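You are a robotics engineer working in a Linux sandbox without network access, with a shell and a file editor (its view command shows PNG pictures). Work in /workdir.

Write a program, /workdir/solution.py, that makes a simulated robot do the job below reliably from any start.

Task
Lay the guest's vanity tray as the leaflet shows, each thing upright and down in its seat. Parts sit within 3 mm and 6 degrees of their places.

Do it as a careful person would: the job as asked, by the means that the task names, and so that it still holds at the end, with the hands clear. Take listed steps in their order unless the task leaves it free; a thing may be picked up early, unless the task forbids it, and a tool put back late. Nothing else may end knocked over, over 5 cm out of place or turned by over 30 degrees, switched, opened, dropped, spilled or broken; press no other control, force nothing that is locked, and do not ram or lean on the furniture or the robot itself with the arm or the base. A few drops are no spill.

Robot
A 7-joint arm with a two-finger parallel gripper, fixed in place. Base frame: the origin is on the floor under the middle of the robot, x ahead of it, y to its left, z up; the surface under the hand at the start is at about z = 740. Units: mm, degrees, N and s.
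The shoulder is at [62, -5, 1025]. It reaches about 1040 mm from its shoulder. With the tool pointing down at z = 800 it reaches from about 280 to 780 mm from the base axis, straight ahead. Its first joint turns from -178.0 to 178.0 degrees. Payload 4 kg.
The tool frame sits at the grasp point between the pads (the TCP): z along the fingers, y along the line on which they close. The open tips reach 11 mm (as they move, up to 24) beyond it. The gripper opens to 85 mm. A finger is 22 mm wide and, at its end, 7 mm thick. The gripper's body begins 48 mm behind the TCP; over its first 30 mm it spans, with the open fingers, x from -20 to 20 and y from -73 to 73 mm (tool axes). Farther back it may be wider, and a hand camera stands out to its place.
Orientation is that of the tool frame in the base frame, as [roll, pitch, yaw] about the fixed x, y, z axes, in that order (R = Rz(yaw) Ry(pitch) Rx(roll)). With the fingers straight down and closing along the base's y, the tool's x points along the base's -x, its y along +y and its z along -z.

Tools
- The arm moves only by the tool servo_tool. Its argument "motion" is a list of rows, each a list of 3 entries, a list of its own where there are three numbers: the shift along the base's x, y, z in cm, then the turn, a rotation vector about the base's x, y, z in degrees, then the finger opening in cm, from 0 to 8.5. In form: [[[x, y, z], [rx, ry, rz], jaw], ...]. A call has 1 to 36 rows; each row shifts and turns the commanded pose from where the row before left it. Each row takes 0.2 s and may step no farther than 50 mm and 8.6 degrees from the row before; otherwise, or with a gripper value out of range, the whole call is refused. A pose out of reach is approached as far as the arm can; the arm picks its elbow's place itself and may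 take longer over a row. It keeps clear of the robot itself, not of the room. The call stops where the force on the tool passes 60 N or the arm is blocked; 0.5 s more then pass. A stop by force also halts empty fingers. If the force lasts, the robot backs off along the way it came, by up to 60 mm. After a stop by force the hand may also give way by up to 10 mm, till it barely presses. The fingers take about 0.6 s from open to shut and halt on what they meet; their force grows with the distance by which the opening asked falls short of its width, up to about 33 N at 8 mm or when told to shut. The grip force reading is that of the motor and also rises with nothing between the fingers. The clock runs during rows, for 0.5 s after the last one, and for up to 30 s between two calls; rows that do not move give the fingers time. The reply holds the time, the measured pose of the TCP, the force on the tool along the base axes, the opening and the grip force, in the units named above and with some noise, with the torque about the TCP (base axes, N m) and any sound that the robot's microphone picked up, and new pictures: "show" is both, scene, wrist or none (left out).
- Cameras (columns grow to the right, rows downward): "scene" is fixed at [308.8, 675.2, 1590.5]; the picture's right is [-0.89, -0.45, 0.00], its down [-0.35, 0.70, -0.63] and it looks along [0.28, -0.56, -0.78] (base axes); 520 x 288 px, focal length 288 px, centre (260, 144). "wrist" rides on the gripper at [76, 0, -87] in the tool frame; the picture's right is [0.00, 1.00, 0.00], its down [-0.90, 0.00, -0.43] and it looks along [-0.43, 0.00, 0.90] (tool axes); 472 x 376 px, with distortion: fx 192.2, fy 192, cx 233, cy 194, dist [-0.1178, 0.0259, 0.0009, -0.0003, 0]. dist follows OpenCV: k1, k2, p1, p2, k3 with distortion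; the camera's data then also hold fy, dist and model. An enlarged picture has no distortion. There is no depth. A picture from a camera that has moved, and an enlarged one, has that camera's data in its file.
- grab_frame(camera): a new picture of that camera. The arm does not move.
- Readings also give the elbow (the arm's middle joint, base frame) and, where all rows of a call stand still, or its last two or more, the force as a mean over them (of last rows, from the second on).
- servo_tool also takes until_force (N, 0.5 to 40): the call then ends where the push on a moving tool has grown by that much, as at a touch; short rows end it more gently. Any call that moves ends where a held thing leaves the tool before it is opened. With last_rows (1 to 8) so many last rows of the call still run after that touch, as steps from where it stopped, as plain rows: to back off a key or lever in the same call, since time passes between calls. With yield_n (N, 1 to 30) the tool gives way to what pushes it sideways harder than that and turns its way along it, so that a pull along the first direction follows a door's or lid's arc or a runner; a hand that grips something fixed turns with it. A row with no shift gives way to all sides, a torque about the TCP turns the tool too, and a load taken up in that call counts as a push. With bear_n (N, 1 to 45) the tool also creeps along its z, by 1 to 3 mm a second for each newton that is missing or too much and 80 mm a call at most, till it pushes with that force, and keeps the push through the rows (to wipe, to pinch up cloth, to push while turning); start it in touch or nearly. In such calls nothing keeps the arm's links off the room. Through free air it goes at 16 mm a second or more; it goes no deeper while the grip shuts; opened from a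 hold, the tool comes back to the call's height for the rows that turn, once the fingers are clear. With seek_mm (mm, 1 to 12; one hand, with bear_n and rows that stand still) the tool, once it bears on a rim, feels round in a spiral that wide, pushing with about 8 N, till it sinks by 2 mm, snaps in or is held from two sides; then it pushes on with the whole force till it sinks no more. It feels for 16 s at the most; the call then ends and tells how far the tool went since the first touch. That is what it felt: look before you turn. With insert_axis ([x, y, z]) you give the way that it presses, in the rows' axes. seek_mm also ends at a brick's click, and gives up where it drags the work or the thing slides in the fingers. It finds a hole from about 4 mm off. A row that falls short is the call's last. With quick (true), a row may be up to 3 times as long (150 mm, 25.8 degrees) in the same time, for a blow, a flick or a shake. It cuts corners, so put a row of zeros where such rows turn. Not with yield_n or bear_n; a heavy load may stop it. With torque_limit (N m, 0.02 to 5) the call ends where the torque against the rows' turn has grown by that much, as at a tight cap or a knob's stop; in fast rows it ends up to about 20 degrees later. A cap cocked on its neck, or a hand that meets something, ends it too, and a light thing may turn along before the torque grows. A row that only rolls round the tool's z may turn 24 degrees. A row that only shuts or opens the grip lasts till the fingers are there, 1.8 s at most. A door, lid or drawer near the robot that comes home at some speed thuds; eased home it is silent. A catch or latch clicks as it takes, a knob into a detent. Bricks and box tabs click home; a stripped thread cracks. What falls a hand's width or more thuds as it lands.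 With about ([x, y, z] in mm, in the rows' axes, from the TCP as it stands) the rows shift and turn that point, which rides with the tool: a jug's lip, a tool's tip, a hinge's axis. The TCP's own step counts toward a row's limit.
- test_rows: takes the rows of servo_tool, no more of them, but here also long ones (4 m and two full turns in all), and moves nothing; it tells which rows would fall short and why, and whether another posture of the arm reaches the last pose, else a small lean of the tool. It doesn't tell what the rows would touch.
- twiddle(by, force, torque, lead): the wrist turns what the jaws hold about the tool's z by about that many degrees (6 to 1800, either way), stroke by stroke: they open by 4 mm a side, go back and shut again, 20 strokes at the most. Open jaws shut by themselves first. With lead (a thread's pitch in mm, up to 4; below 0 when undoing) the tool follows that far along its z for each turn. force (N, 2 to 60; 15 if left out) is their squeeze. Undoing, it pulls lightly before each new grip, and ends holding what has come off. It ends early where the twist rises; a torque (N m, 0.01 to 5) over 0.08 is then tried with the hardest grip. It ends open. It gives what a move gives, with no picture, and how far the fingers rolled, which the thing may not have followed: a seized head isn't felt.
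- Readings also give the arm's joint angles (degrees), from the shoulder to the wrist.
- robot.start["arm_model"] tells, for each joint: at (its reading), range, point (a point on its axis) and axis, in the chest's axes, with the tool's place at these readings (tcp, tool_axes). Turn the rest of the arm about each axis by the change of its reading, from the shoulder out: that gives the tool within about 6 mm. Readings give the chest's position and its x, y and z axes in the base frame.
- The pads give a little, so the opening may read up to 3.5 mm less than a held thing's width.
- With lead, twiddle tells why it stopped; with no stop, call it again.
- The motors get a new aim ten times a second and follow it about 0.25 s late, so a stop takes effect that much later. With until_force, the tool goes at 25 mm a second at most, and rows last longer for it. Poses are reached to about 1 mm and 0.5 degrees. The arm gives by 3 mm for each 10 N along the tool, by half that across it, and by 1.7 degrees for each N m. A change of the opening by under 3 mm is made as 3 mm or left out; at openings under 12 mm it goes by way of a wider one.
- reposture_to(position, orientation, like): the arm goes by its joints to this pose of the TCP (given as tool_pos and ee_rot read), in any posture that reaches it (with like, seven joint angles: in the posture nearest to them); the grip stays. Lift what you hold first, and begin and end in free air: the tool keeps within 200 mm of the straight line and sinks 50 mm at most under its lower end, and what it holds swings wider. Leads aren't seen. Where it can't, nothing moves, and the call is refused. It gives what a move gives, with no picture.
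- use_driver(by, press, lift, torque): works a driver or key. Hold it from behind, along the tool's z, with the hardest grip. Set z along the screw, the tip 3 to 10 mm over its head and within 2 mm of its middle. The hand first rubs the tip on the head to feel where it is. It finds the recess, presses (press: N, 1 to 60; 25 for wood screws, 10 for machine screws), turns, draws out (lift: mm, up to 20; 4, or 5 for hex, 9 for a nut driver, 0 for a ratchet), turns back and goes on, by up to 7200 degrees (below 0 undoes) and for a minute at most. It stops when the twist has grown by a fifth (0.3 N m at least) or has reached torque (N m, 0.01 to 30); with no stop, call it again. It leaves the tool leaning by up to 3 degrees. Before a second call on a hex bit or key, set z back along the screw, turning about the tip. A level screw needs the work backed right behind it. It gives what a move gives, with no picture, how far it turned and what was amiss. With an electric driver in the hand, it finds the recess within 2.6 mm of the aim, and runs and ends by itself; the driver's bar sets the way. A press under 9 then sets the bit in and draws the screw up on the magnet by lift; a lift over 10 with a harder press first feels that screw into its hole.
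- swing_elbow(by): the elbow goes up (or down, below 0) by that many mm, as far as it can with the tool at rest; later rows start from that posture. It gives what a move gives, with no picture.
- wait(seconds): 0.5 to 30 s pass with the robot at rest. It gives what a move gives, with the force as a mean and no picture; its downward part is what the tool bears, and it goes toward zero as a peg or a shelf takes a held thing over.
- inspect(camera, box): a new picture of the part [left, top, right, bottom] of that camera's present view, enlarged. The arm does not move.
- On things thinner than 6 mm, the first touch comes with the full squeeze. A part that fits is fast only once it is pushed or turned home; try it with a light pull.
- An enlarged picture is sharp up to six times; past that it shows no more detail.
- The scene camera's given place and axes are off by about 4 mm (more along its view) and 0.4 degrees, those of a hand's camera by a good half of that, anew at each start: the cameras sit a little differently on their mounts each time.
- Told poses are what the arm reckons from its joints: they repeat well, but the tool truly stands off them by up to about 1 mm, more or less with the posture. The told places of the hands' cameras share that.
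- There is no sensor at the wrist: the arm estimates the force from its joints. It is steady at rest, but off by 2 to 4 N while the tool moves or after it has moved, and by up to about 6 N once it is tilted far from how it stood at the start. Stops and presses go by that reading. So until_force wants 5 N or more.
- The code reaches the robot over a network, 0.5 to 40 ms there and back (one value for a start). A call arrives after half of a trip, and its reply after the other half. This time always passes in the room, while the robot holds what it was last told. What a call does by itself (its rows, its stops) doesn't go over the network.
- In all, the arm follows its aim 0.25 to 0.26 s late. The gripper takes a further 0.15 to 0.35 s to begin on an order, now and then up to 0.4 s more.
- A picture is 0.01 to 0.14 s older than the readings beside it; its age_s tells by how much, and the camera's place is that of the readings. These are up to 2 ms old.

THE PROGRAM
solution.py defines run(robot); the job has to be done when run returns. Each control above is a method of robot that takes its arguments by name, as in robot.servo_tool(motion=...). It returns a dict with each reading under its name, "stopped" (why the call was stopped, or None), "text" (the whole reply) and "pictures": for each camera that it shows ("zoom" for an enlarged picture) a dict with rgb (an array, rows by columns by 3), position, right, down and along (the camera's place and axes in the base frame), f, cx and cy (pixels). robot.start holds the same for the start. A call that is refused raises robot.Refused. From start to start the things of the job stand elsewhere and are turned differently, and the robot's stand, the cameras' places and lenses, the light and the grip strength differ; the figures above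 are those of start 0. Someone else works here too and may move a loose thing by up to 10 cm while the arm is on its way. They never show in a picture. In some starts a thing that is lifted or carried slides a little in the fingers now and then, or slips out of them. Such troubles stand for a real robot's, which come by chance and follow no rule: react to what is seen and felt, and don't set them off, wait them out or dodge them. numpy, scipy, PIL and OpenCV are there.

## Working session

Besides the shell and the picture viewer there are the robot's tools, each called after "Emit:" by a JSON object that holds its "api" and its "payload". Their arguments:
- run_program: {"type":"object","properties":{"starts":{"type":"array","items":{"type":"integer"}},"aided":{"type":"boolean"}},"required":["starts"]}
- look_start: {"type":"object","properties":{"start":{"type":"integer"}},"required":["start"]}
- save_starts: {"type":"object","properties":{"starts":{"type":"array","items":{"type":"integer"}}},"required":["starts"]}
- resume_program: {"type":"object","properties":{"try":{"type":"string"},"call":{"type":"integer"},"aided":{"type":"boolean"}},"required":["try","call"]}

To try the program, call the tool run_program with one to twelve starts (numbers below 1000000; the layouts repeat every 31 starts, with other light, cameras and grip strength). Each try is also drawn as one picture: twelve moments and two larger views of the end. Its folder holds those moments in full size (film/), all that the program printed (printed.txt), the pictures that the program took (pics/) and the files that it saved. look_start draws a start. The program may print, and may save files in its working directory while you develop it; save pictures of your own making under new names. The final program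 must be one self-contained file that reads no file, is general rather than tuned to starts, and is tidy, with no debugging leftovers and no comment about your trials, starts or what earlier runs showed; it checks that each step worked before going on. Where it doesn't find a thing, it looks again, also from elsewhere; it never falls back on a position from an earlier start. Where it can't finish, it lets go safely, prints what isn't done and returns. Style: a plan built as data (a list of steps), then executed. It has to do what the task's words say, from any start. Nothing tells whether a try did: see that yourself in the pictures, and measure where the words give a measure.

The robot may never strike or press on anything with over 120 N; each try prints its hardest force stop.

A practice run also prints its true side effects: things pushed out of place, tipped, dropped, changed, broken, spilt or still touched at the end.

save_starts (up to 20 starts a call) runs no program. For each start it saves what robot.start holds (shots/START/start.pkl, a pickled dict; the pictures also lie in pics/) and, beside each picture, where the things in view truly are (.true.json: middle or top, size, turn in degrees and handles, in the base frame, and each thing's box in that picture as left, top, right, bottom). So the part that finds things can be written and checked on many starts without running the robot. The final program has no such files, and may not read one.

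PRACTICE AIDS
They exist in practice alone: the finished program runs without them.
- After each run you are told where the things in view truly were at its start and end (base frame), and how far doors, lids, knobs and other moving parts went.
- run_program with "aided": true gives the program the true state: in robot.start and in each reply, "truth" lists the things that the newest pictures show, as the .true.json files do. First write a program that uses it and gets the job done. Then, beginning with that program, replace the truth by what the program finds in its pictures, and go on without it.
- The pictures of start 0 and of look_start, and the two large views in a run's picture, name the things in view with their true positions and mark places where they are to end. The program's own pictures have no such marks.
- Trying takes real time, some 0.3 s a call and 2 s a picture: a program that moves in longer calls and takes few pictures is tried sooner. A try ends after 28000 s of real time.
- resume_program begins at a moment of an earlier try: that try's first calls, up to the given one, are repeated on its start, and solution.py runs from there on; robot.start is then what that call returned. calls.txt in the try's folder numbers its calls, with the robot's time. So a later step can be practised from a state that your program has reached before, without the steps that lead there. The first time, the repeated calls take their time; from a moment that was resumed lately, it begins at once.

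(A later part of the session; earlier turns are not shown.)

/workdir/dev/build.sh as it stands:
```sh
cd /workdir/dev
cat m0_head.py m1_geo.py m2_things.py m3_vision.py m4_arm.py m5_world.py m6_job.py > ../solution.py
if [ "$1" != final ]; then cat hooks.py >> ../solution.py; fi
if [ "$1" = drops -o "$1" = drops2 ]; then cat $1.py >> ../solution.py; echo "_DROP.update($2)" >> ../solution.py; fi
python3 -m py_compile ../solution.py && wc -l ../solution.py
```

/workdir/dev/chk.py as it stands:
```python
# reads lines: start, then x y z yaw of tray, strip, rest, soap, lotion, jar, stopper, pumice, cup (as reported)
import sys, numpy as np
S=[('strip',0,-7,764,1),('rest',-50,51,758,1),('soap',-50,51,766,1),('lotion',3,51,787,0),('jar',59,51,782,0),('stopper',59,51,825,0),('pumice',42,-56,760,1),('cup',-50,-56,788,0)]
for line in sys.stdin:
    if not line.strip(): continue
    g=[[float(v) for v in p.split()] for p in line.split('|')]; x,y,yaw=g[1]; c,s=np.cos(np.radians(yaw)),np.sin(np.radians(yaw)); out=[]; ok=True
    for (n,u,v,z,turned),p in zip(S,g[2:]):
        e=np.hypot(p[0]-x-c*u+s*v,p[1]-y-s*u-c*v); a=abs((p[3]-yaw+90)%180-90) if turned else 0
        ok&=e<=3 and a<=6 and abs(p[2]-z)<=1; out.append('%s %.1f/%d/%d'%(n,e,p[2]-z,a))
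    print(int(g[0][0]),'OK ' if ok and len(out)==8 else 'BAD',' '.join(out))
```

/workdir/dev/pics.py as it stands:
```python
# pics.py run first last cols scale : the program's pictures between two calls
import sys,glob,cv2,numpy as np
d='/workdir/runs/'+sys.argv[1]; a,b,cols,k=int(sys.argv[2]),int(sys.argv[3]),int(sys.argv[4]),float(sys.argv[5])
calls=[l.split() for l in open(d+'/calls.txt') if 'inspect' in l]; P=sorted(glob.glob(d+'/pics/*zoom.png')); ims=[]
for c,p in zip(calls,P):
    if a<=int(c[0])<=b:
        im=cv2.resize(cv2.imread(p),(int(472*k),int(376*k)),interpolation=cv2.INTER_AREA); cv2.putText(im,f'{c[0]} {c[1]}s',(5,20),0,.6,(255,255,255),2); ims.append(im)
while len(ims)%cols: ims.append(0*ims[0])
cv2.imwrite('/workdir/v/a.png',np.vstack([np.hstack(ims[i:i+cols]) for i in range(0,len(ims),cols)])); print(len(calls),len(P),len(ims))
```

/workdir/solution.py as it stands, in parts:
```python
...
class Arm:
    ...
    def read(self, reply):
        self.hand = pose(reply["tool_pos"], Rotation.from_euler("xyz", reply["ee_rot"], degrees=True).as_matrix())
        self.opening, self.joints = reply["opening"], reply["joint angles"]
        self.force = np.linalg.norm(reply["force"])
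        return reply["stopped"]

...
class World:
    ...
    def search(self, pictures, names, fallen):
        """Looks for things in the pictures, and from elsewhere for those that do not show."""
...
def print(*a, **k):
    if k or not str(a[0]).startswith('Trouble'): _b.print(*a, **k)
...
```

Emit:
{"api": "run_program", "payload": {"starts": [203,209,213,216,221], "aided": true}}

```text
start 203: the program ran to its end; ended at 1371 s after 602 calls; force stops 0; side effects: none; picture: runs/075_start203/film.png
truly, at the start (base frame, mm): vanity tray middle [635.0, 120.0, 751.0], turned -90.0 degrees; divider strip middle [581.0, 295.0, 762.0], turned 178.0 degrees; soap rest middle [523.0, 386.0, 756.0], turned -92.0 degrees; guest soap middle [643.0, 383.0, 760.0], turned -92.0 degrees; lotion miniature middle [638.0, -104.0, 785.0], turned -70.0 degrees; cotton jar middle [749.0, -164.0, 780.0], turned -70.0 degrees; jar stopper middle [665.0, -194.0, 759.0], turned -70.0 degrees; pumice stone middle [580.0, -164.0, 758.0], turned -70.0 degrees; rinsing cup middle [718.0, -76.0, 786.0], turned -70.0 degrees; jar parts tray middle [663.0, -145.0, 746.0], turned -70.0 degrees
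truly, at the end (base frame, mm): vanity tray middle [636.0, 120.0, 751.0], turned -90.0 degrees; divider strip middle [629.0, 120.0, 764.0], turned -90.0 degrees; soap rest middle [688.0, 170.0, 758.0], turned 91.0 degrees; guest soap middle [688.0, 170.0, 766.0], turned -89.0 degrees; lotion miniature middle [688.0, 117.0, 787.0], turned -70.0 degrees; cotton jar middle [688.0, 62.0, 782.0], turned 38.0 degrees; jar stopper middle [689.0, 61.0, 825.0], turned -84.0 degrees; pumice stone middle [581.0, 79.0, 760.0], turned 91.0 degrees; rinsing cup middle [581.0, 170.0, 788.0], turned 24.0 degrees; jar parts tray middle [663.0, -145.0, 746.0], turned -70.0 degrees; soap parts tray middle [582.0, 350.0, 748.0], turned -92.0 degrees
The tray is laid.

start 209: the program ran to its end; ended at 1186 s after 595 calls; force stops 0; side effects: none; picture: runs/075_start209/film.png
truly, at the start (base frame, mm): vanity tray middle [618.0, 199.0, 751.0], turned -94.0 degrees; divider strip middle [571.0, 390.0, 762.0], turned 179.0 degrees; soap rest middle [512.0, 481.0, 756.0], turned -91.0 degrees; guest soap middle [632.0, 480.0, 760.0], turned -91.0 degrees; lotion miniature middle [606.0, -79.0, 785.0], turned -101.0 degrees; cotton jar middle [671.0, -188.0, 780.0], turned -101.0 degrees; jar stopper middle [583.0, -170.0, 759.0], turned -101.0 degrees; pumice stone middle [525.0, -101.0, 758.0], turned -101.0 degrees; rinsing cup middle [689.0, -96.0, 786.0], turned -101.0 degrees; jar parts tray middle [607.0, -127.0, 746.0], turned -101.0 degrees
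truly, at the end (base frame, mm): vanity tray middle [613.0, 196.0, 751.0], turned -96.0 degrees; divider strip middle [607.0, 197.0, 764.0], turned -96.0 degrees; soap rest middle [670.0, 240.0, 758.0], turned -96.0 degrees; guest soap middle [670.0, 240.0, 766.0], turned -95.0 degrees; lotion miniature middle [664.0, 188.0, 787.0], turned 113.0 degrees; cotton jar middle [659.0, 132.0, 782.0], turned 55.0 degrees; jar stopper middle [659.0, 132.0, 825.0], turned -51.0 degrees; pumice stone middle [554.0, 160.0, 760.0], turned 84.0 degrees; rinsing cup middle [563.0, 251.0, 788.0], turned -109.0 degrees; jar parts tray middle [607.0, -127.0, 746.0], turned -101.0 degrees; soap parts tray middle [572.0, 445.0, 748.0], turned -91.0 degrees
The tray is laid.

start 213: the program ran to its end; ended at 1036 s after 514 calls; force stops 0; side effects: none; picture: runs/075_start213/film.png
truly, at the start (base frame, mm): vanity tray middle [587.0, 96.0, 751.0], turned -91.0 degrees; divider strip middle [604.0, 365.0, 762.0], turned -165.0 degrees; soap rest middle [523.0, 437.0, 756.0], turned -75.0 degrees; guest soap middle [638.0, 468.0, 760.0], turned -75.0 degrees; lotion miniature middle [623.0, -100.0, 785.0], turned -95.0 degrees; cotton jar middle [700.0, -201.0, 780.0], turned -95.0 degrees; jar stopper middle [610.0, -193.0, 759.0], turned -95.0 degrees; pumice stone middle [545.0, -130.0, 758.0], turned -95.0 degrees; rinsing cup middle [707.0, -107.0, 786.0], turned -95.0 degrees; jar parts tray middle [629.0, -147.0, 746.0], turned -95.0 degrees
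truly, at the end (base frame, mm): vanity tray middle [588.0, 97.0, 751.0], turned -91.0 degrees; divider strip middle [581.0, 97.0, 764.0], turned -91.0 degrees; soap rest middle [639.0, 146.0, 758.0], turned -91.0 degrees; guest soap middle [640.0, 146.0, 766.0], turned -91.0 degrees; lotion miniature middle [639.0, 93.0, 787.0], turned 145.0 degrees; cotton jar middle [638.0, 37.0, 782.0], turned 1.0 degrees; jar stopper middle [639.0, 37.0, 825.0], turned -76.0 degrees; pumice stone middle [532.0, 56.0, 760.0], turned 89.0 degrees; rinsing cup middle [533.0, 147.0, 788.0], turned -54.0 degrees; jar parts tray middle [629.0, -147.0, 746.0], turned -95.0 degrees
The tray is laid.

start 216: the program ran to its end; ended at 1029 s after 525 calls; force stops 0; side effects: none; picture: runs/075_start216/film.png
truly, at the start (base frame, mm): vanity tray middle [669.0, 109.0, 751.0], turned -59.0 degrees; divider strip middle [626.0, 371.0, 762.0], turned -160.0 degrees; soap rest middle [539.0, 435.0, 756.0], turned -70.0 degrees; guest soap middle [652.0, 476.0, 760.0], turned -70.0 degrees; lotion miniature middle [647.0, -125.0, 785.0], turned -83.0 degrees; cotton jar middle [742.0, -208.0, 780.0], turned -83.0 degrees; jar stopper middle [652.0, -219.0, 759.0], turned -83.0 degrees; pumice stone middle [576.0, -170.0, 758.0], turned -83.0 degrees; rinsing cup middle [731.0, -115.0, 786.0], turned -83.0 degrees; jar parts tray middle [662.0, -170.0, 746.0], turned -83.0 degrees; soap parts tray middle [608.0, 422.0, 748.0], turned -70.0 degrees; vanity tray leaflet middle [959.0, 91.0, 873.0], turned -84.0 degrees
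truly, at the end (base frame, mm): vanity tray middle [600.0, 85.0, 751.0], turned -63.0 degrees; divider strip middle [594.0, 81.0, 764.0], turned 117.0 degrees; soap rest middle [622.0, 153.0, 758.0], turned -63.0 degrees; guest soap middle [621.0, 154.0, 766.0], turned -63.0 degrees; lotion miniature middle [647.0, 105.0, 787.0], turned 162.0 degrees; cotton jar middle [673.0, 56.0, 782.0], turned -85.0 degrees; jar stopper middle [673.0, 56.0, 825.0], turned -49.0 degrees; pumice stone middle [570.0, 21.0, 760.0], turned -63.0 degrees; rinsing cup middle [528.0, 104.0, 788.0], turned 171.0 degrees; jar parts tray middle [662.0, -170.0, 746.0], turned -83.0 degrees
The tray is laid.

start 221: the program ran to its end; ended at 1001 s after 490 calls; force stops 0; side effects: none; picture: runs/075_start221/film.png
truly, at the start (base frame, mm): vanity tray middle [608.0, 17.0, 751.0], turned -91.0 degrees; divider strip middle [602.0, 231.0, 762.0], turned -159.0 degrees; soap rest middle [514.0, 293.0, 756.0], turned -69.0 degrees; guest soap middle [626.0, 336.0, 760.0], turned -69.0 degrees; lotion miniature middle [608.0, -210.0, 785.0], turned -92.0 degrees; cotton jar middle [689.0, -308.0, 780.0], turned -92.0 degrees; jar stopper middle [599.0, -304.0, 759.0], turned -92.0 degrees; pumice stone middle [532.0, -244.0, 758.0], turned -92.0 degrees; rinsing cup middle [693.0, -214.0, 786.0], turned -92.0 degrees; soap parts tray middle [582.0, 282.0, 748.0], turned -69.0 degrees
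truly, at the end (base frame, mm): vanity tray middle [608.0, 16.0, 751.0], turned -91.0 degrees; divider strip middle [601.0, 15.0, 764.0], turned -91.0 degrees; soap rest middle [660.0, 64.0, 758.0], turned 89.0 degrees; guest soap middle [660.0, 65.0, 766.0], turned -91.0 degrees; lotion miniature middle [659.0, 12.0, 787.0], turned -171.0 degrees; cotton jar middle [659.0, -44.0, 782.0], turned -120.0 degrees; jar stopper middle [659.0, -44.0, 825.0], turned -68.0 degrees; pumice stone middle [551.0, -25.0, 760.0], turned -91.0 degrees; rinsing cup middle [553.0, 67.0, 788.0], turned -83.0 degrees; soap parts tray middle [583.0, 280.0, 748.0], turned -69.0 degrees; jar parts tray middle [617.0, -258.0, 746.0], turned -92.0 degrees
The tray is laid.
```

```bash
cd /workdir/dev; python3 cyc.py 075; grep -n "MOVED vanity tray " -B7 ../runs/075_start216/dbg.txt | grep -v " fit " | cut -c1-175 | head -60; python3 chk.py <<'E'
203|636 120 -90|629 120 764 -90|688 170 758 91|688 170 766 -89|688 117 787|688 62 782|689 61 825|581 79 760 91|581 170 788
209|613 196 -96|607 197 764 -96|670 240 758 -96|670 240 766 -95|664 188 787|659 132 782|659 132 825|554 160 760 84|563 251 788
213|588 97 -91|581 97 764 -91|639 146 758 -91|640 146 766 -91|639 93 787|638 37 782|639 37 825|532 56 760 89|533 147 788
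216|600 85 -63|594 81 764 117|622 153 758 -63|621 154 766 -63|647 105 787|673 56 782|673 56 825|570 21 760 -63|528 104 788
221|608 16 -91|601 15 764 -91|660 64 758 89|660 65 766 -91|659 12 787|659 -44 782|659 -44 825|551 -25 760 -91|553 67 788
E
```

```text
075_start203 The tray is laid.
    strip #8 z762 t92 ax2 tip OK
    rest #40 z766 t5 a OK
    miniat #72 z785 t0 OK
    jar #91 z780 t0 OK
    stoppe #111 z759 t0 OK
    cup #137 z824 t37 [pumice stone cannot ma]x3 a OK
075_start209 The tray is laid.
    strip #8 z762 t92 ax2 tip [part slipped out] ax2 tip OK
    rest #69 z756 t0 OK
    miniat #95 z771 t89 a OK
    jar #120 z785 t15 a OK
    stoppe #145 z759 t0 OK
    cup #172 z768 t90 a OK
075_start213 The tray is laid.
    strip #8 z759 t83 a tip OK
    rest #33 z763 t26 a OK
    miniat #66 z769 t74 a OK
    jar #91 z780 t0 OK
    stoppe #112 z759 t0 OK
    cup #138 z816 t0 a [pumice stone does not] OK
075_start216 The tray is laid.
    strip #8 z760 t81 a slide a [met something way] a slide ax2 tip OK
    rest #65 z756 t0 OK
    miniat #91 z771 t90 a OK
    jar #116 z782 t0 
    stoppe #124 z759 t0 OK
    cup #150 z772 t90 a OK
075_start221 The tray is laid.
    strip #9 z760 t77 a tip OK
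    rest #34 z759 t11 a OK
    miniat #66 z769 t74 a OK
    jar #91 z780 t0 OK
    stoppe #110 z759 t1 OK
    cup #137 z772 t90 a OK
73-  #17 t=47 9 until=8 [626.3, 370.4, 777.9] [180.0, 0.2, 19.5] F [1.1, -2.0, 0.9] op 29.6 J27,67,-19,44,18,70,-21  
74-take divider strip
75-  #18 t=49 1 [626.3, 370.4, 777.9] [-179.8, -0.2, 19.5] F [-0.5, -0.4, 0.6] op 6.1 J26,66,-19,45,18,69,-21  
76-  #19 t=50 4 [626.0, 371.0, 815.1] [-179.9, 0.2, 19.6] F [0.2, -1.3, -0.3] op 6.1 J27,64,-19,42,17,74,-21  
77-      TRUTH divider strip [626.0, 371.0, 799.0] yaw -160.0 tilt 0 [781.0, 818.0] was [626.0, 371.0, 762.0]
78-  #20 t=52 7 [650.7, 194.0, 816.5] [180.0, 0.0, -33.3] F [0.6, -1.6, 0.4] op 10.9 J13,55,-9,62,8,63,-56  
79:      MOVED vanity tray [597.0, 88.0, 751.0] yaw -62.0 tilt 0 [740.0, 762.0] was [669.0, 109.0, 751.0]
203 OK  strip 0.0/0/0 rest 1.0/0/1 soap 1.0/0/1 lotion 1.0/0/0 jar 1.4/0/0 stopper 2.0/0/0 pumice 1.4/0/1 cup 1.0/0/0
209 OK  strip 1.0/0/0 rest 1.1/0/0 soap 1.1/0/1 lotion 0.7/0/0 jar 1.4/0/0 stopper 1.4/0/0 pumice 1.1/0/0 cup 0.7/0/0
213 OK  strip 0.1/0/0 rest 0.9/0/0 soap 0.2/0/0 lotion 0.1/0/0 jar 0.1/0/0 stopper 1.0/0/0 pumice 0.7/0/0 cup 1.0/0/0
216 OK  strip 0.9/0/0 rest 0.8/0/0 soap 2.2/0/0 lotion 0.5/0/0 jar 0.9/0/0 stopper 0.9/0/0 pumice 1.4/0/0 cup 0.6/0/0
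221 OK  strip 1.1/0/0 rest 1.1/0/0 soap 0.2/0/0 lotion 0.1/0/0 jar 1.0/0/0 stopper 1.0/0/0 pumice 0.3/0/0 cup 0.1/0/0
```

```bash
cd /workdir/dev; bash build.sh final; cp m[0-6]_*.py old/c13/; cp ../solution.py old/c13/final.py; md5sum ../solution.py; awk 'length>128' ../solution.py | wc -l; diff old/c12/final.py ../solution.py; python3 - <<'E'
import ast,re
s=open('/workdir/solution.py').read(); t=ast.parse(s)
names=[n.name for n in ast.walk(t) if isinstance(n,(ast.FunctionDef,ast.ClassDef))]+[x.id for n in t.body if isinstance(n,ast.Assign) for g in n.targets for x in ast.walk(g) if isinstance(x,ast.Name)]
print([n for n in names if len(re.findall(r'\b'+n+r'\b',s))<2])
print([l for l in s.splitlines() if re.search(r'open\(|truth|pickle|imwrite|trial|earlier run|debug|development',l)])
E
```

```text
1949 ../solution.py
f1260779d5309d8558219beeaffc11b3  ../solution.py
0
1403c1403,1404
<             takes.append((*best_opening(world, place @ grip, step.width, [step.part]), heading))
---
>             cost, opening = best_opening(world, place @ grip, step.width, [step.part])
>             takes.append((cost + 100 * is_obstructed(world, place @ grip, step.width, opening, step.part), opening, heading))
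1426,1427c1427,1429
<         if z == TABLE_Z and not thing.period:
<             bother += 3 + max(170 - inset(world.table, np.array([x, y])), 0) / 10     # it might roll off
---
>         if z == TABLE_Z:
>             brink = inset(world.table, np.array([x, y]))    # it might tumble off, or roll off if it is round
>             bother += max(100 - brink, 0) / 5 if thing.period else 3 + max(170 - brink, 0) / 10
1559a1562
> SLIDE = 32.0    # how far a part can slide down in the fingers before it leaves them
1586c1589,1590
<         if np.linalg.norm(world.middle_of(name) - before) > 3:
---
>         if np.linalg.norm((world.middle_of(name) - before)[:2]) > 3:
>             world.misses.append(hand)
1618c1622
<         lowest = max(arm.hand[2, 3] + 25, goal[2, 3] + least)
---
>         lowest = max(arm.hand[2, 3] + SLIDE + 6, goal[2, 3] + least)
1648,1649c1652,1653
<     def set_down(self, target):
<         """Sets the held part down on a free spot."""
---
>     def set_down(self, target, slack=15.0):
>         """Sets the held part down on a free spot; a touch more than `slack` over it counts as an obstacle."""
1654,1655c1658,1659
<             self.carry_over(goal, 25)
<             arm.go(shifted(goal, 15 * UP), 12, until_force=10)
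---
>             self.carry_over(goal, SLIDE + 6)
>             arm.go(shifted(goal, slack * UP), 12, until_force=10)
1661a1666
>         arm.held = inverse(arm.hand) @ target
1678c1683
<                 self.set_down(target)
---
>                 self.set_down(target, SLIDE)
[]
[]
```

Emit:
{"api": "run_program", "payload": {"starts": [225,226,227,228,229,230,231,232,233,234,235]}}

```text
start 225: the program ran to its end; ended at 508 s after 278 calls; force stops 0; side effects: none; picture: runs/076_start225/film.png
truly, at the start (base frame, mm): vanity tray middle [561.0, 165.0, 751.0], turned -97.0 degrees; divider strip middle [472.0, 384.0, 762.0], turned 161.0 degrees; soap rest middle [444.0, 489.0, 756.0], turned -109.0 degrees; guest soap middle [557.0, 450.0, 760.0], turned -109.0 degrees; lotion miniature middle [528.0, -84.0, 785.0], turned -70.0 degrees; cotton jar middle [639.0, -144.0, 780.0], turned -70.0 degrees; jar stopper middle [555.0, -174.0, 759.0], turned -70.0 degrees; pumice stone middle [470.0, -144.0, 758.0], turned -70.0 degrees; rinsing cup middle [608.0, -56.0, 786.0], turned -70.0 degrees; jar parts tray middle [553.0, -125.0, 746.0], turned -70.0 degrees
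truly, at the end (base frame, mm): vanity tray middle [562.0, 166.0, 751.0], turned -97.0 degrees; divider strip middle [555.0, 166.0, 764.0], turned -97.0 degrees; soap rest middle [618.0, 210.0, 758.0], turned -97.0 degrees; guest soap middle [619.0, 209.0, 766.0], turned -97.0 degrees; lotion miniature middle [612.0, 157.0, 787.0], turned -17.0 degrees; cotton jar middle [605.0, 101.0, 782.0], turned -13.0 degrees; jar stopper middle [606.0, 101.0, 825.0], turned -63.0 degrees; pumice stone middle [501.0, 130.0, 760.0], turned 83.0 degrees; rinsing cup middle [512.0, 222.0, 788.0], turned -47.0 degrees; jar parts tray middle [553.0, -125.0, 746.0], turned -70.0 degrees; soap parts tray middle [489.0, 436.0, 748.0], turned -109.0 degrees
Trouble: the part slipped out of the fingers.
Trouble: the jar stopper is gone from its place.
The tray is laid.

start 226: the program ran to its end; ended at 345 s after 198 calls; force stops 0; side effects: none; picture: runs/076_start226/film.png
truly, at the start (base frame, mm): vanity tray middle [608.0, 221.0, 751.0], turned -99.0 degrees; divider strip middle [578.0, 463.0, 762.0], turned -174.0 degrees; soap rest middle [509.0, 547.0, 756.0], turned -84.0 degrees; guest soap middle [629.0, 559.0, 760.0], turned -84.0 degrees; lotion miniature middle [611.0, -5.0, 785.0], turned -106.0 degrees; cotton jar middle [668.0, -118.0, 780.0], turned -106.0 degrees; jar stopper middle [581.0, -94.0, 759.0], turned -106.0 degrees; pumice stone middle [529.0, -21.0, 758.0], turned -106.0 degrees; rinsing cup middle [693.0, -28.0, 786.0], turned -106.0 degrees; jar parts tray middle [608.0, -53.0, 746.0], turned -106.0 degrees
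truly, at the end (base frame, mm): vanity tray middle [608.0, 221.0, 751.0], turned -99.0 degrees; divider strip middle [602.0, 223.0, 764.0], turned -99.0 degrees; soap rest middle [667.0, 263.0, 758.0], turned -99.0 degrees; guest soap middle [666.0, 263.0, 766.0], turned -99.0 degrees; lotion miniature middle [659.0, 211.0, 787.0], turned -69.0 degrees; cotton jar middle [651.0, 155.0, 782.0], turned -99.0 degrees; jar stopper middle [651.0, 155.0, 825.0], turned -69.0 degrees; pumice stone middle [547.0, 189.0, 760.0], turned -99.0 degrees; rinsing cup middle [561.0, 280.0, 788.0], turned -69.0 degrees; jar parts tray middle [608.0, -53.0, 746.0], turned -106.0 degrees; soap parts tray middle [573.0, 518.0, 748.0], turned -84.0 degrees
The tray is laid.

start 227: the program ran to its end; ended at 358 s after 200 calls; force stops 0; side effects: none; picture: runs/076_start227/film.png
truly, at the start (base frame, mm): vanity tray middle [610.0, 130.0, 751.0], turned -92.0 degrees; divider strip middle [568.0, 333.0, 762.0], turned 171.0 degrees; soap rest middle [524.0, 432.0, 756.0], turned -99.0 degrees; guest soap middle [642.0, 412.0, 760.0], turned -99.0 degrees; lotion miniature middle [585.0, -92.0, 785.0], turned -99.0 degrees; cotton jar middle [654.0, -198.0, 780.0], turned -99.0 degrees; jar stopper middle [566.0, -184.0, 759.0], turned -99.0 degrees; pumice stone middle [505.0, -116.0, 758.0], turned -99.0 degrees; rinsing cup middle [669.0, -105.0, 786.0], turned -99.0 degrees; soap parts tray middle [577.0, 387.0, 748.0], turned -99.0 degrees
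truly, at the end (base frame, mm): vanity tray middle [610.0, 130.0, 751.0], turned -92.0 degrees; divider strip middle [604.0, 129.0, 764.0], turned -93.0 degrees; soap rest middle [664.0, 177.0, 758.0], turned -92.0 degrees; guest soap middle [664.0, 177.0, 766.0], turned -92.0 degrees; lotion miniature middle [662.0, 125.0, 787.0], turned -86.0 degrees; cotton jar middle [659.0, 69.0, 782.0], turned -11.0 degrees; jar stopper middle [659.0, 69.0, 825.0], turned -70.0 degrees; pumice stone middle [553.0, 90.0, 760.0], turned 88.0 degrees; rinsing cup middle [557.0, 182.0, 788.0], turned -72.0 degrees; jar parts tray middle [588.0, -140.0, 746.0], turned -99.0 degrees; soap parts tray middle [577.0, 387.0, 748.0], turned -99.0 degrees
The tray is laid.

start 228: the program ran to its end; ended at 356 s after 202 calls; force stops 0; side effects: none; picture: runs/076_start228/film.png
truly, at the start (base frame, mm): vanity tray middle [662.0, 14.0, 751.0], turned -94.0 degrees; divider strip middle [679.0, 263.0, 762.0], turned -154.0 degrees; soap rest middle [586.0, 318.0, 756.0], turned -64.0 degrees; guest soap middle [693.0, 371.0, 760.0], turned -64.0 degrees; lotion miniature middle [626.0, -179.0, 785.0], turned -88.0 degrees; cotton jar middle [715.0, -269.0, 780.0], turned -88.0 degrees; jar stopper middle [625.0, -273.0, 759.0], turned -88.0 degrees; pumice stone middle [553.0, -219.0, 758.0], turned -88.0 degrees; rinsing cup middle [711.0, -175.0, 786.0], turned -88.0 degrees; jar parts tray middle [638.0, -225.0, 746.0], turned -88.0 degrees
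truly, at the end (base frame, mm): vanity tray middle [664.0, 15.0, 751.0], turned -94.0 degrees; divider strip middle [657.0, 16.0, 764.0], turned -94.0 degrees; soap rest middle [717.0, 61.0, 758.0], turned -94.0 degrees; guest soap middle [718.0, 61.0, 766.0], turned -94.0 degrees; lotion miniature middle [715.0, 8.0, 787.0], turned -76.0 degrees; cotton jar middle [712.0, -47.0, 782.0], turned -1.0 degrees; jar stopper middle [712.0, -47.0, 825.0], turned -66.0 degrees; pumice stone middle [606.0, -23.0, 760.0], turned 86.0 degrees; rinsing cup middle [611.0, 69.0, 788.0], turned -64.0 degrees; jar parts tray middle [638.0, -225.0, 746.0], turned -88.0 degrees; soap parts tray middle [655.0, 313.0, 748.0], turned -64.0 degrees
The tray is laid.

start 229: the program ran to its end; ended at 348 s after 198 calls; force stops 0; side effects: none; picture: runs/076_start229/film.png
truly, at the start (base frame, mm): vanity tray middle [543.0, 135.0, 751.0], turned -88.0 degrees; divider strip middle [498.0, 335.0, 762.0], turned -169.0 degrees; soap rest middle [422.0, 411.0, 756.0], turned -79.0 degrees; guest soap middle [540.0, 435.0, 760.0], turned -79.0 degrees; lotion miniature middle [541.0, -86.0, 785.0], turned -86.0 degrees; cotton jar middle [633.0, -174.0, 780.0], turned -86.0 degrees; jar stopper middle [543.0, -180.0, 759.0], turned -86.0 degrees; pumice stone middle [469.0, -128.0, 758.0], turned -86.0 degrees; rinsing cup middle [626.0, -80.0, 786.0], turned -86.0 degrees; jar parts tray middle [555.0, -132.0, 746.0], turned -86.0 degrees
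truly, at the end (base frame, mm): vanity tray middle [544.0, 135.0, 751.0], turned -88.0 degrees; divider strip middle [537.0, 136.0, 764.0], turned -88.0 degrees; soap rest middle [593.0, 186.0, 758.0], turned -88.0 degrees; guest soap middle [593.0, 186.0, 766.0], turned -88.0 degrees; lotion miniature middle [595.0, 133.0, 787.0], turned -69.0 degrees; cotton jar middle [597.0, 78.0, 782.0], turned -7.0 degrees; jar stopper middle [598.0, 78.0, 825.0], turned -69.0 degrees; pumice stone middle [489.0, 92.0, 760.0], turned 92.0 degrees; rinsing cup middle [486.0, 182.0, 788.0], turned -58.0 degrees; jar parts tray middle [555.0, -132.0, 746.0], turned -86.0 degrees; soap parts tray middle [488.0, 388.0, 748.0], turned -79.0 degrees; vanity tray leaflet middle [885.0, 191.0, 873.0], turned -73.0 degrees
The tray is laid.

start 230: the program ran to its end; ended at 410 s after 228 calls; force stops 0; side effects: none; picture: runs/076_start230/film.png
truly, at the start (base frame, mm): vanity tray middle [718.0, 125.0, 751.0], turned -89.0 degrees; divider strip middle [640.0, 317.0, 762.0], turned -176.0 degrees; soap rest middle [573.0, 402.0, 756.0], turned -86.0 degrees; guest soap middle [693.0, 412.0, 760.0], turned -86.0 degrees; lotion miniature middle [698.0, -87.0, 785.0], turned -75.0 degrees; cotton jar middle [804.0, -156.0, 780.0], turned -75.0 degrees; jar stopper middle [717.0, -179.0, 759.0], turned -75.0 degrees; pumice stone middle [635.0, -143.0, 758.0], turned -75.0 degrees; rinsing cup middle [780.0, -65.0, 786.0], turned -75.0 degrees; jar parts tray middle [720.0, -130.0, 746.0], turned -75.0 degrees
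truly, at the end (base frame, mm): vanity tray middle [719.0, 125.0, 751.0], turned -88.0 degrees; divider strip middle [712.0, 126.0, 764.0], turned -88.0 degrees; soap rest middle [768.0, 177.0, 758.0], turned -88.0 degrees; guest soap middle [768.0, 177.0, 766.0], turned -89.0 degrees; lotion miniature middle [770.0, 124.0, 787.0], turned -44.0 degrees; cotton jar middle [772.0, 68.0, 782.0], turned 1.0 degrees; jar stopper middle [772.0, 68.0, 825.0], turned -59.0 degrees; pumice stone middle [664.0, 83.0, 760.0], turned 92.0 degrees; rinsing cup middle [661.0, 174.0, 788.0], turned -58.0 degrees; soap parts tray middle [636.0, 372.0, 748.0], turned -86.0 degrees; jar parts tray middle [720.0, -130.0, 746.0], turned -75.0 degrees
Trouble: the part slipped out of the fingers.
The tray is laid.

start 231: the program ran to its end; ended at 362 s after 205 calls; force stops 0; side effects: none; picture: runs/076_start231/film.png
truly, at the start (base frame, mm): vanity tray middle [587.0, 120.0, 751.0], turned -94.0 degrees; divider strip middle [551.0, 305.0, 762.0], turned 179.0 degrees; soap rest middle [493.0, 395.0, 756.0], turned -91.0 degrees; guest soap middle [613.0, 394.0, 760.0], turned -91.0 degrees; lotion miniature middle [610.0, -104.0, 785.0], turned -80.0 degrees; cotton jar middle [709.0, -183.0, 780.0], turned -80.0 degrees; jar stopper middle [621.0, -198.0, 759.0], turned -80.0 degrees; pumice stone middle [542.0, -153.0, 758.0], turned -80.0 degrees; rinsing cup middle [694.0, -90.0, 786.0], turned -80.0 degrees; jar parts tray middle [627.0, -149.0, 746.0], turned -80.0 degrees
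truly, at the end (base frame, mm): vanity tray middle [588.0, 121.0, 751.0], turned -94.0 degrees; divider strip middle [581.0, 122.0, 764.0], turned -94.0 degrees; soap rest middle [643.0, 168.0, 758.0], turned -94.0 degrees; guest soap middle [642.0, 168.0, 766.0], turned -94.0 degrees; lotion miniature middle [639.0, 113.0, 787.0], turned -69.0 degrees; cotton jar middle [636.0, 59.0, 782.0], turned -9.0 degrees; jar stopper middle [636.0, 59.0, 825.0], turned -20.0 degrees; pumice stone middle [530.0, 83.0, 760.0], turned 87.0 degrees; rinsing cup middle [535.0, 175.0, 788.0], turned -40.0 degrees; soap parts tray middle [552.0, 360.0, 748.0], turned -91.0 degrees; jar parts tray middle [627.0, -149.0, 746.0], turned -80.0 degrees
The tray is laid.

start 232: the program ran to its end; ended at 356 s after 206 calls; force stops 0; side effects: none; picture: runs/076_start232/film.png
truly, at the start (base frame, mm): vanity tray middle [695.0, 97.0, 751.0], turned -74.0 degrees; divider strip middle [645.0, 340.0, 762.0], turned 161.0 degrees; soap rest middle [618.0, 444.0, 756.0], turned -109.0 degrees; guest soap middle [731.0, 405.0, 760.0], turned -109.0 degrees; lotion miniature middle [690.0, -137.0, 785.0], turned -81.0 degrees; cotton jar middle [789.0, -216.0, 780.0], turned -81.0 degrees; jar stopper middle [700.0, -231.0, 759.0], turned -81.0 degrees; pumice stone middle [622.0, -185.0, 758.0], turned -81.0 degrees; rinsing cup middle [774.0, -124.0, 786.0], turned -81.0 degrees
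truly, at the end (base frame, mm): vanity tray middle [696.0, 97.0, 751.0], turned -74.0 degrees; divider strip middle [689.0, 95.0, 764.0], turned 107.0 degrees; soap rest middle [730.0, 159.0, 758.0], turned -74.0 degrees; guest soap middle [729.0, 160.0, 766.0], turned -74.0 degrees; lotion miniature middle [746.0, 109.0, 787.0], turned -51.0 degrees; cotton jar middle [762.0, 55.0, 782.0], turned -95.0 degrees; jar stopper middle [762.0, 55.0, 825.0], turned -66.0 degrees; pumice stone middle [654.0, 41.0, 760.0], turned -74.0 degrees; rinsing cup middle [628.0, 130.0, 788.0], turned -54.0 degrees; soap parts tray middle [663.0, 392.0, 748.0], turned -109.0 degrees
The tray is laid.

start 233: the program ran to its end; ended at 362 s after 198 calls; force stops 0; side effects: none; picture: runs/076_start233/film.png
truly, at the start (base frame, mm): vanity tray middle [636.0, 104.0, 751.0], turned -90.0 degrees; divider strip middle [587.0, 320.0, 762.0], turned 158.0 degrees; soap rest middle [565.0, 426.0, 756.0], turned -112.0 degrees; guest soap middle [676.0, 381.0, 760.0], turned -112.0 degrees; lotion miniature middle [674.0, -170.0, 785.0], turned -94.0 degrees; cotton jar middle [752.0, -269.0, 780.0], turned -94.0 degrees; jar stopper middle [663.0, -263.0, 759.0], turned -94.0 degrees; pumice stone middle [596.0, -202.0, 758.0], turned -94.0 degrees; rinsing cup middle [759.0, -175.0, 786.0], turned -94.0 degrees; jar parts tray middle [681.0, -217.0, 746.0], turned -94.0 degrees
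truly, at the end (base frame, mm): vanity tray middle [637.0, 104.0, 751.0], turned -90.0 degrees; divider strip middle [630.0, 104.0, 764.0], turned -90.0 degrees; soap rest middle [687.0, 154.0, 758.0], turned -89.0 degrees; guest soap middle [688.0, 154.0, 766.0], turned -89.0 degrees; lotion miniature middle [688.0, 101.0, 787.0], turned -78.0 degrees; cotton jar middle [689.0, 45.0, 782.0], turned -3.0 degrees; jar stopper middle [689.0, 45.0, 825.0], turned -63.0 degrees; pumice stone middle [582.0, 62.0, 760.0], turned 90.0 degrees; rinsing cup middle [581.0, 153.0, 788.0], turned -63.0 degrees; jar parts tray middle [681.0, -217.0, 746.0], turned -94.0 degrees; soap parts tray middle [608.0, 371.0, 748.0], turned -112.0 degrees
The tray is laid.

start 234: the program ran to its end; ended at 453 s after 252 calls; force stops 0; side effects: none; picture: runs/076_start234/film.png
truly, at the start (base frame, mm): vanity tray middle [635.0, 120.0, 751.0], turned -90.0 degrees; divider strip middle [581.0, 295.0, 762.0], turned 178.0 degrees; soap rest middle [523.0, 386.0, 756.0], turned -92.0 degrees; guest soap middle [643.0, 383.0, 760.0], turned -92.0 degrees; lotion miniature middle [638.0, -104.0, 785.0], turned -70.0 degrees; cotton jar middle [749.0, -164.0, 780.0], turned -70.0 degrees; jar stopper middle [665.0, -194.0, 759.0], turned -70.0 degrees; pumice stone middle [580.0, -164.0, 758.0], turned -70.0 degrees; rinsing cup middle [718.0, -76.0, 786.0], turned -70.0 degrees; soap parts tray middle [582.0, 350.0, 748.0], turned -92.0 degrees
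truly, at the end (base frame, mm): vanity tray middle [635.0, 120.0, 751.0], turned -90.0 degrees; divider strip middle [628.0, 121.0, 764.0], turned -90.0 degrees; soap rest middle [687.0, 170.0, 758.0], turned -90.0 degrees; guest soap middle [687.0, 171.0, 766.0], turned -90.0 degrees; lotion miniature middle [687.0, 118.0, 787.0], turned -63.0 degrees; cotton jar middle [687.0, 62.0, 782.0], turned 4.0 degrees; jar stopper middle [687.0, 62.0, 825.0], turned -60.0 degrees; pumice stone middle [580.0, 79.0, 760.0], turned 90.0 degrees; rinsing cup middle [580.0, 171.0, 788.0], turned -56.0 degrees; jar parts tray middle [663.0, -145.0, 746.0], turned -70.0 degrees; soap parts tray middle [582.0, 350.0, 748.0], turned -92.0 degrees
The tray is laid.

start 235: the program ran to its end; ended at 360 s after 206 calls; force stops 0; side effects: none; picture: runs/076_start235/film.png
truly, at the start (base frame, mm): vanity tray middle [649.0, 85.0, 751.0], turned -81.0 degrees; divider strip middle [629.0, 317.0, 762.0], turned -166.0 degrees; soap rest middle [549.0, 389.0, 756.0], turned -76.0 degrees; guest soap middle [665.0, 419.0, 760.0], turned -76.0 degrees; lotion miniature middle [649.0, -129.0, 785.0], turned -84.0 degrees; cotton jar middle [744.0, -213.0, 780.0], turned -84.0 degrees; jar stopper middle [655.0, -223.0, 759.0], turned -84.0 degrees; pumice stone middle [579.0, -174.0, 758.0], turned -84.0 degrees; rinsing cup middle [734.0, -119.0, 786.0], turned -84.0 degrees
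truly, at the end (base frame, mm): vanity tray middle [650.0, 85.0, 751.0], turned -81.0 degrees; divider strip middle [643.0, 83.0, 764.0], turned 99.0 degrees; soap rest middle [693.0, 142.0, 758.0], turned -81.0 degrees; guest soap middle [694.0, 142.0, 766.0], turned -81.0 degrees; lotion miniature middle [702.0, 90.0, 787.0], turned -60.0 degrees; cotton jar middle [710.0, 35.0, 782.0], turned 0.0 degrees; jar stopper middle [711.0, 35.0, 825.0], turned -60.0 degrees; pumice stone middle [601.0, 35.0, 760.0], turned -81.0 degrees; rinsing cup middle [588.0, 126.0, 788.0], turned -60.0 degrees; jar parts tray middle [665.0, -174.0, 746.0], turned -84.0 degrees; soap parts tray middle [615.0, 370.0, 748.0], turned -76.0 degrees
The tray is laid.
```

```bash
cd /workdir/dev; python3 chk.py <<'E'
225|562 166 -97|555 166 764 -97|618 210 758 -97|619 209 766 -97|612 157 787|605 101 782|606 101 825|501 130 760 83|512 222 788
226|608 221 -99|602 223 764 -99|667 263 758 -99|666 263 766 -99|659 211 787|651 155 782|651 155 825|547 189 760 -99|561 280 788
227|610 130 -92|604 129 764 -93|664 177 758 -92|664 177 766 -92|662 125 787|659 69 782|659 69 825|553 90 760 88|557 182 788
228|664 15 -94|657 16 764 -94|717 61 758 -94|718 61 766 -94|715 8 787|712 -47 782|712 -47 825|606 -23 760 86|611 69 788
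229|544 135 -88|537 136 764 -88|593 186 758 -88|593 186 766 -88|595 133 787|597 78 782|598 78 825|489 92 760 92|486 182 788
230|719 125 -88|712 126 764 -88|768 177 758 -88|768 177 766 -89|770 124 787|772 68 782|772 68 825|664 83 760 92|661 174 788
231|588 121 -94|581 122 764 -94|643 168 758 -94|642 168 766 -94|639 113 787|636 59 782|636 59 825|530 83 760 87|535 175 788
232|696 97 -74|689 95 764 107|730 159 758 -74|729 160 766 -74|746 109 787|762 55 782|762 55 825|654 41 760 -74|628 130 788
233|637 104 -90|630 104 764 -90|687 154 758 -89|688 154 766 -89|688 101 787|689 45 782|689 45 825|582 62 760 90|581 153 788
234|635 120 -90|628 121 764 -90|687 170 758 -90|687 171 766 -90|687 118 787|687 62 782|687 62 825|580 79 760 90|580 171 788
235|650 85 -81|643 83 764 99|693 142 758 -81|694 142 766 -81|702 90 787|710 35 782|711 35 825|601 35 760 -81|588 126 788
E
```

```text
225 OK  strip 0.9/0/0 rest 0.9/0/0 soap 0.5/0/0 lotion 0.3/0/0 jar 0.5/0/0 stopper 0.6/0/0 pumice 1.2/0/0 cup 0.7/0/0
226 OK  strip 1.3/0/0 rest 1.0/0/0 soap 0.6/0/0 lotion 1.4/0/0 jar 1.9/0/0 stopper 1.9/0/0 pumice 1.1/0/0 cup 1.0/0/0
227 OK  strip 1.6/0/1 rest 1.8/0/0 soap 1.8/0/0 lotion 1.2/0/0 jar 0.3/0/0 stopper 0.3/0/0 pumice 0.4/0/0 cup 1.2/0/0
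228 OK  strip 0.5/0/0 rest 1.4/0/0 soap 0.5/0/0 lotion 0.6/0/0 jar 1.3/0/0 stopper 1.3/0/0 pumice 0.8/0/0 cup 0.7/0/0
229 OK  strip 1.2/0/0 rest 0.8/0/0 soap 0.8/0/0 lotion 0.8/0/0 jar 0.2/0/0 stopper 1.0/0/0 pumice 1.1/0/0 cup 1.1/0/0
230 OK  strip 1.2/0/0 rest 0.3/0/0 soap 0.3/0/1 lotion 0.2/0/0 jar 0.2/0/0 stopper 0.2/0/0 pumice 2.0/0/0 cup 1.0/0/0
231 OK  strip 0.5/0/0 rest 0.9/0/0 soap 0.8/0/0 lotion 1.5/0/0 jar 1.3/0/0 stopper 1.3/0/0 pumice 0.8/0/1 cup 0.7/0/0
232 OK  strip 0.3/0/1 rest 1.2/0/0 soap 2.4/0/0 lotion 0.8/0/0 jar 1.0/0/0 stopper 1.0/0/0 pumice 0.3/0/0 cup 0.5/0/0
233 OK  strip 0.0/0/0 rest 1.0/0/1 soap 0.0/0/1 lotion 0.0/0/0 jar 1.0/0/0 stopper 1.0/0/0 pumice 1.0/0/0 cup 1.0/0/0
234 OK  strip 1.0/0/0 rest 1.0/0/0 soap 1.4/0/0 lotion 1.4/0/0 jar 1.4/0/0 stopper 1.4/0/0 pumice 1.4/0/0 cup 1.4/0/0
235 OK  strip 0.9/0/0 rest 0.6/0/0 soap 1.5/0/0 lotion 1.2/0/0 jar 0.5/0/0 stopper 1.4/0/0 pumice 0.4/0/0 cup 1.2/0/0
```

View /workdir/runs/076_start234/film.png

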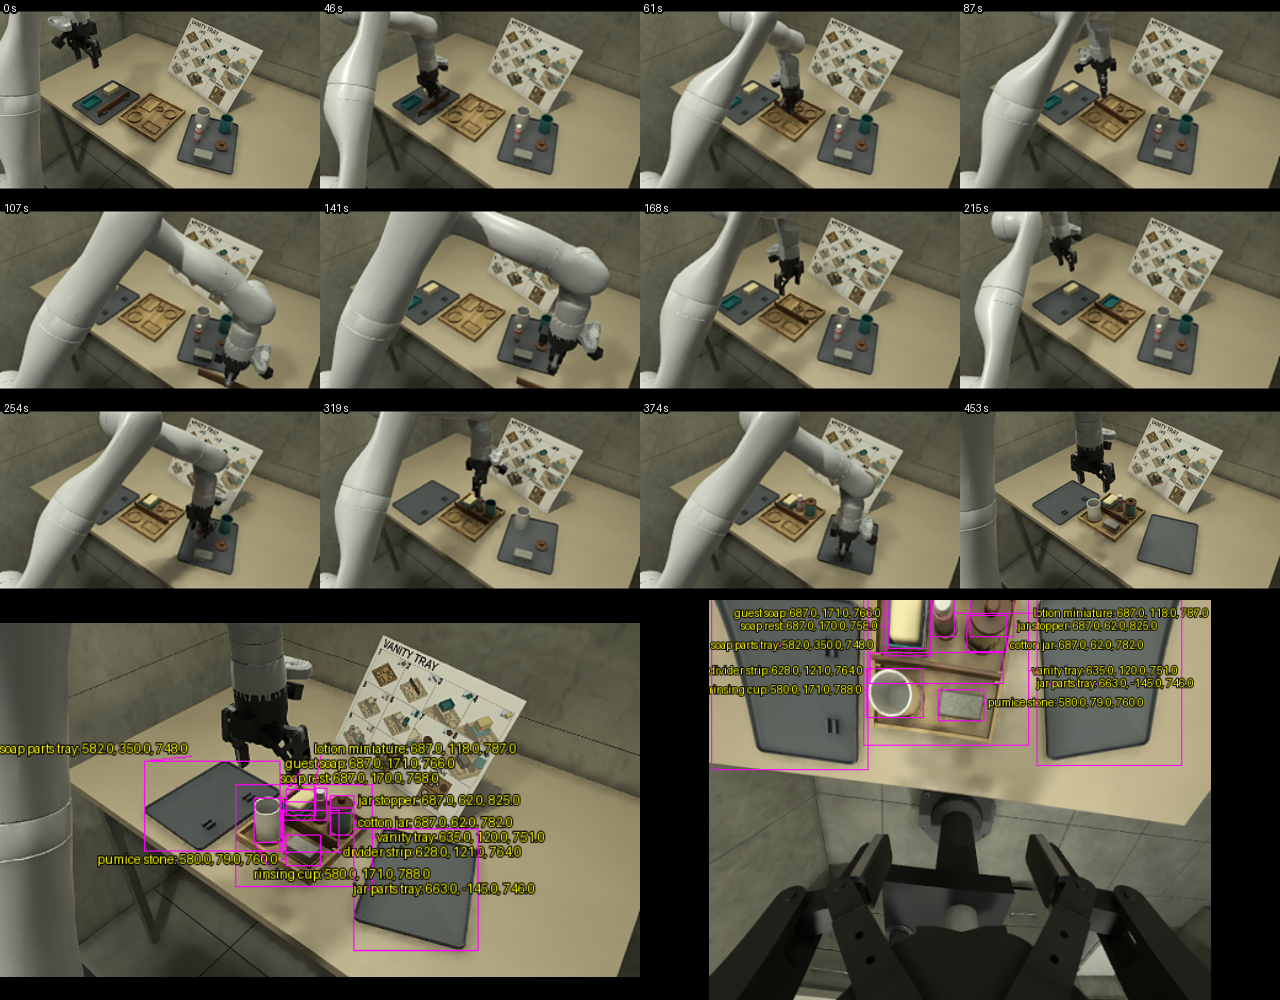

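```bash
cd /workdir/dev; python3 pics.py 076_start234 18 42 4 0.72; sed -n 14,50p ../runs/076_start234/calls.txt | awk '{printf "%s:%s:%s  ",$1,$2,substr($4,1,3)} END{print ""}'
```

```text
83 83 12
14:44.1:ins  15:45.8:ser  16:45.8:ins  17:48.3:ser  18:49.4:ser  19:50.8:ser  20:54.3:ser  21:54.3:ins  22:55.9:ser  23:55.9:ins  24:59.2:ser  25:59.3:ins  26:61.4:ser  27:62.5:ser  28:64.2:ser  29:66.1:ser  30:67.2:ser  31:67.2:ins  32:70.3:ser  33:70.3:ins  34:73.5:ser  35:73.5:ins  36:76.8:ser  37:76.8:ins  38:80.0:ser  39:80.0:ins  40:83.5:ser  41:83.5:ins  42:86.6:ser  43:86.6:ins  44:93.2:ser  45:93.2:ins  46:94.5:ser  47:94.6:ins  48:97.5:ser  49:98.6:ser  50:100.4:ser  
```

View /workdir/v/a.png

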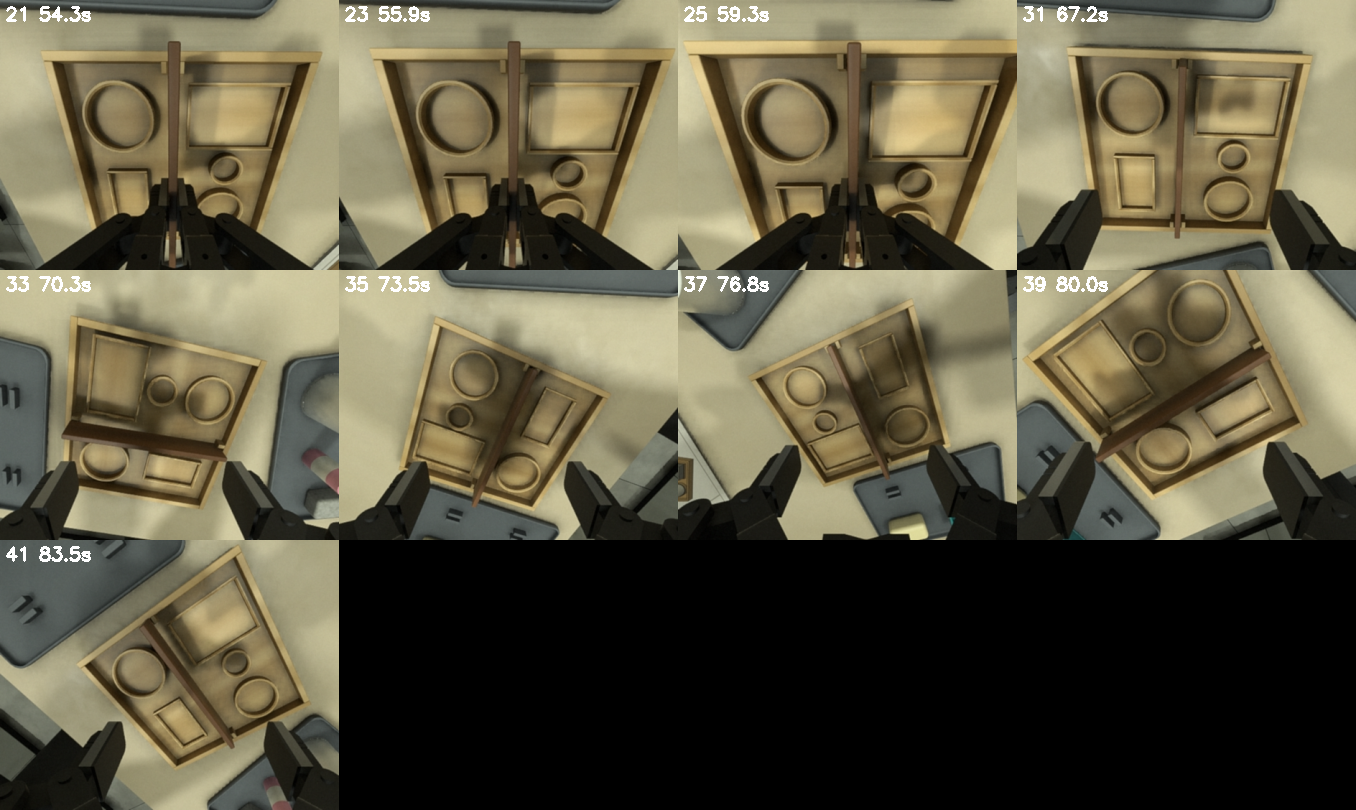

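```bash
cd /workdir; cat > solution.py <<'E'
def run(robot):
    r = robot.grab_frame(camera="wrist")
    for t in r.get("truth") or []:
        if "strip" in t["name"]:
            print(t)
E
```

```text
(no output)
```

Emit:
{"api": "resume_program", "payload": {"try": "076_start234", "call": 30, "aided": true}}

```text
start 234: the program ran to its end; ended at 67 s after 1 calls; force stops 0; side effects: none; picture: runs/077_start234/film.png
truly, at the start (base frame, mm): vanity tray middle [635.0, 120.0, 751.0], turned -90.0 degrees; divider strip middle [581.0, 295.0, 762.0], turned 178.0 degrees; soap rest middle [523.0, 386.0, 756.0], turned -92.0 degrees; guest soap middle [643.0, 383.0, 760.0], turned -92.0 degrees; lotion miniature middle [638.0, -104.0, 785.0], turned -70.0 degrees; cotton jar middle [749.0, -164.0, 780.0], turned -70.0 degrees; jar stopper middle [665.0, -194.0, 759.0], turned -70.0 degrees; pumice stone middle [580.0, -164.0, 758.0], turned -70.0 degrees; rinsing cup middle [718.0, -76.0, 786.0], turned -70.0 degrees; soap parts tray middle [582.0, 350.0, 748.0], turned -92.0 degrees
truly, at the end (base frame, mm): vanity tray middle [635.0, 120.0, 751.0], turned -90.0 degrees; divider strip middle [629.0, 122.0, 772.0], turned -90.0 degrees; soap rest middle [523.0, 386.0, 756.0], turned -92.0 degrees; guest soap middle [643.0, 383.0, 760.0], turned -92.0 degrees; lotion miniature middle [638.0, -104.0, 785.0], turned -70.0 degrees; cotton jar middle [749.0, -164.0, 780.0], turned -70.0 degrees; jar stopper middle [665.0, -194.0, 759.0], turned -70.0 degrees; pumice stone middle [580.0, -164.0, 758.0], turned -70.0 degrees; rinsing cup middle [718.0, -76.0, 786.0], turned -70.0 degrees; soap parts tray middle [582.0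, 350.0, 748.0], turned -92.0 degrees; jar parts tray middle [663.0, -145.0, 746.0], turned -70.0 degrees; vanity tray leaflet middle [993.0, 52.0, 873.0], turned -105.0 degrees
{'name': 'divider strip', 'centre': [629.0, 122.0, 772.0], 'size': [188.0, 6.0, 36.0], 'yaw': -90.0, 'tilt': 5, 'foot_top_z': [746.0, 798.0]}
```

```bash
cd /workdir; cp dev/old/c13/final.py solution.py; md5sum solution.py
```

```text
f1260779d5309d8558219beeaffc11b3  solution.py
```

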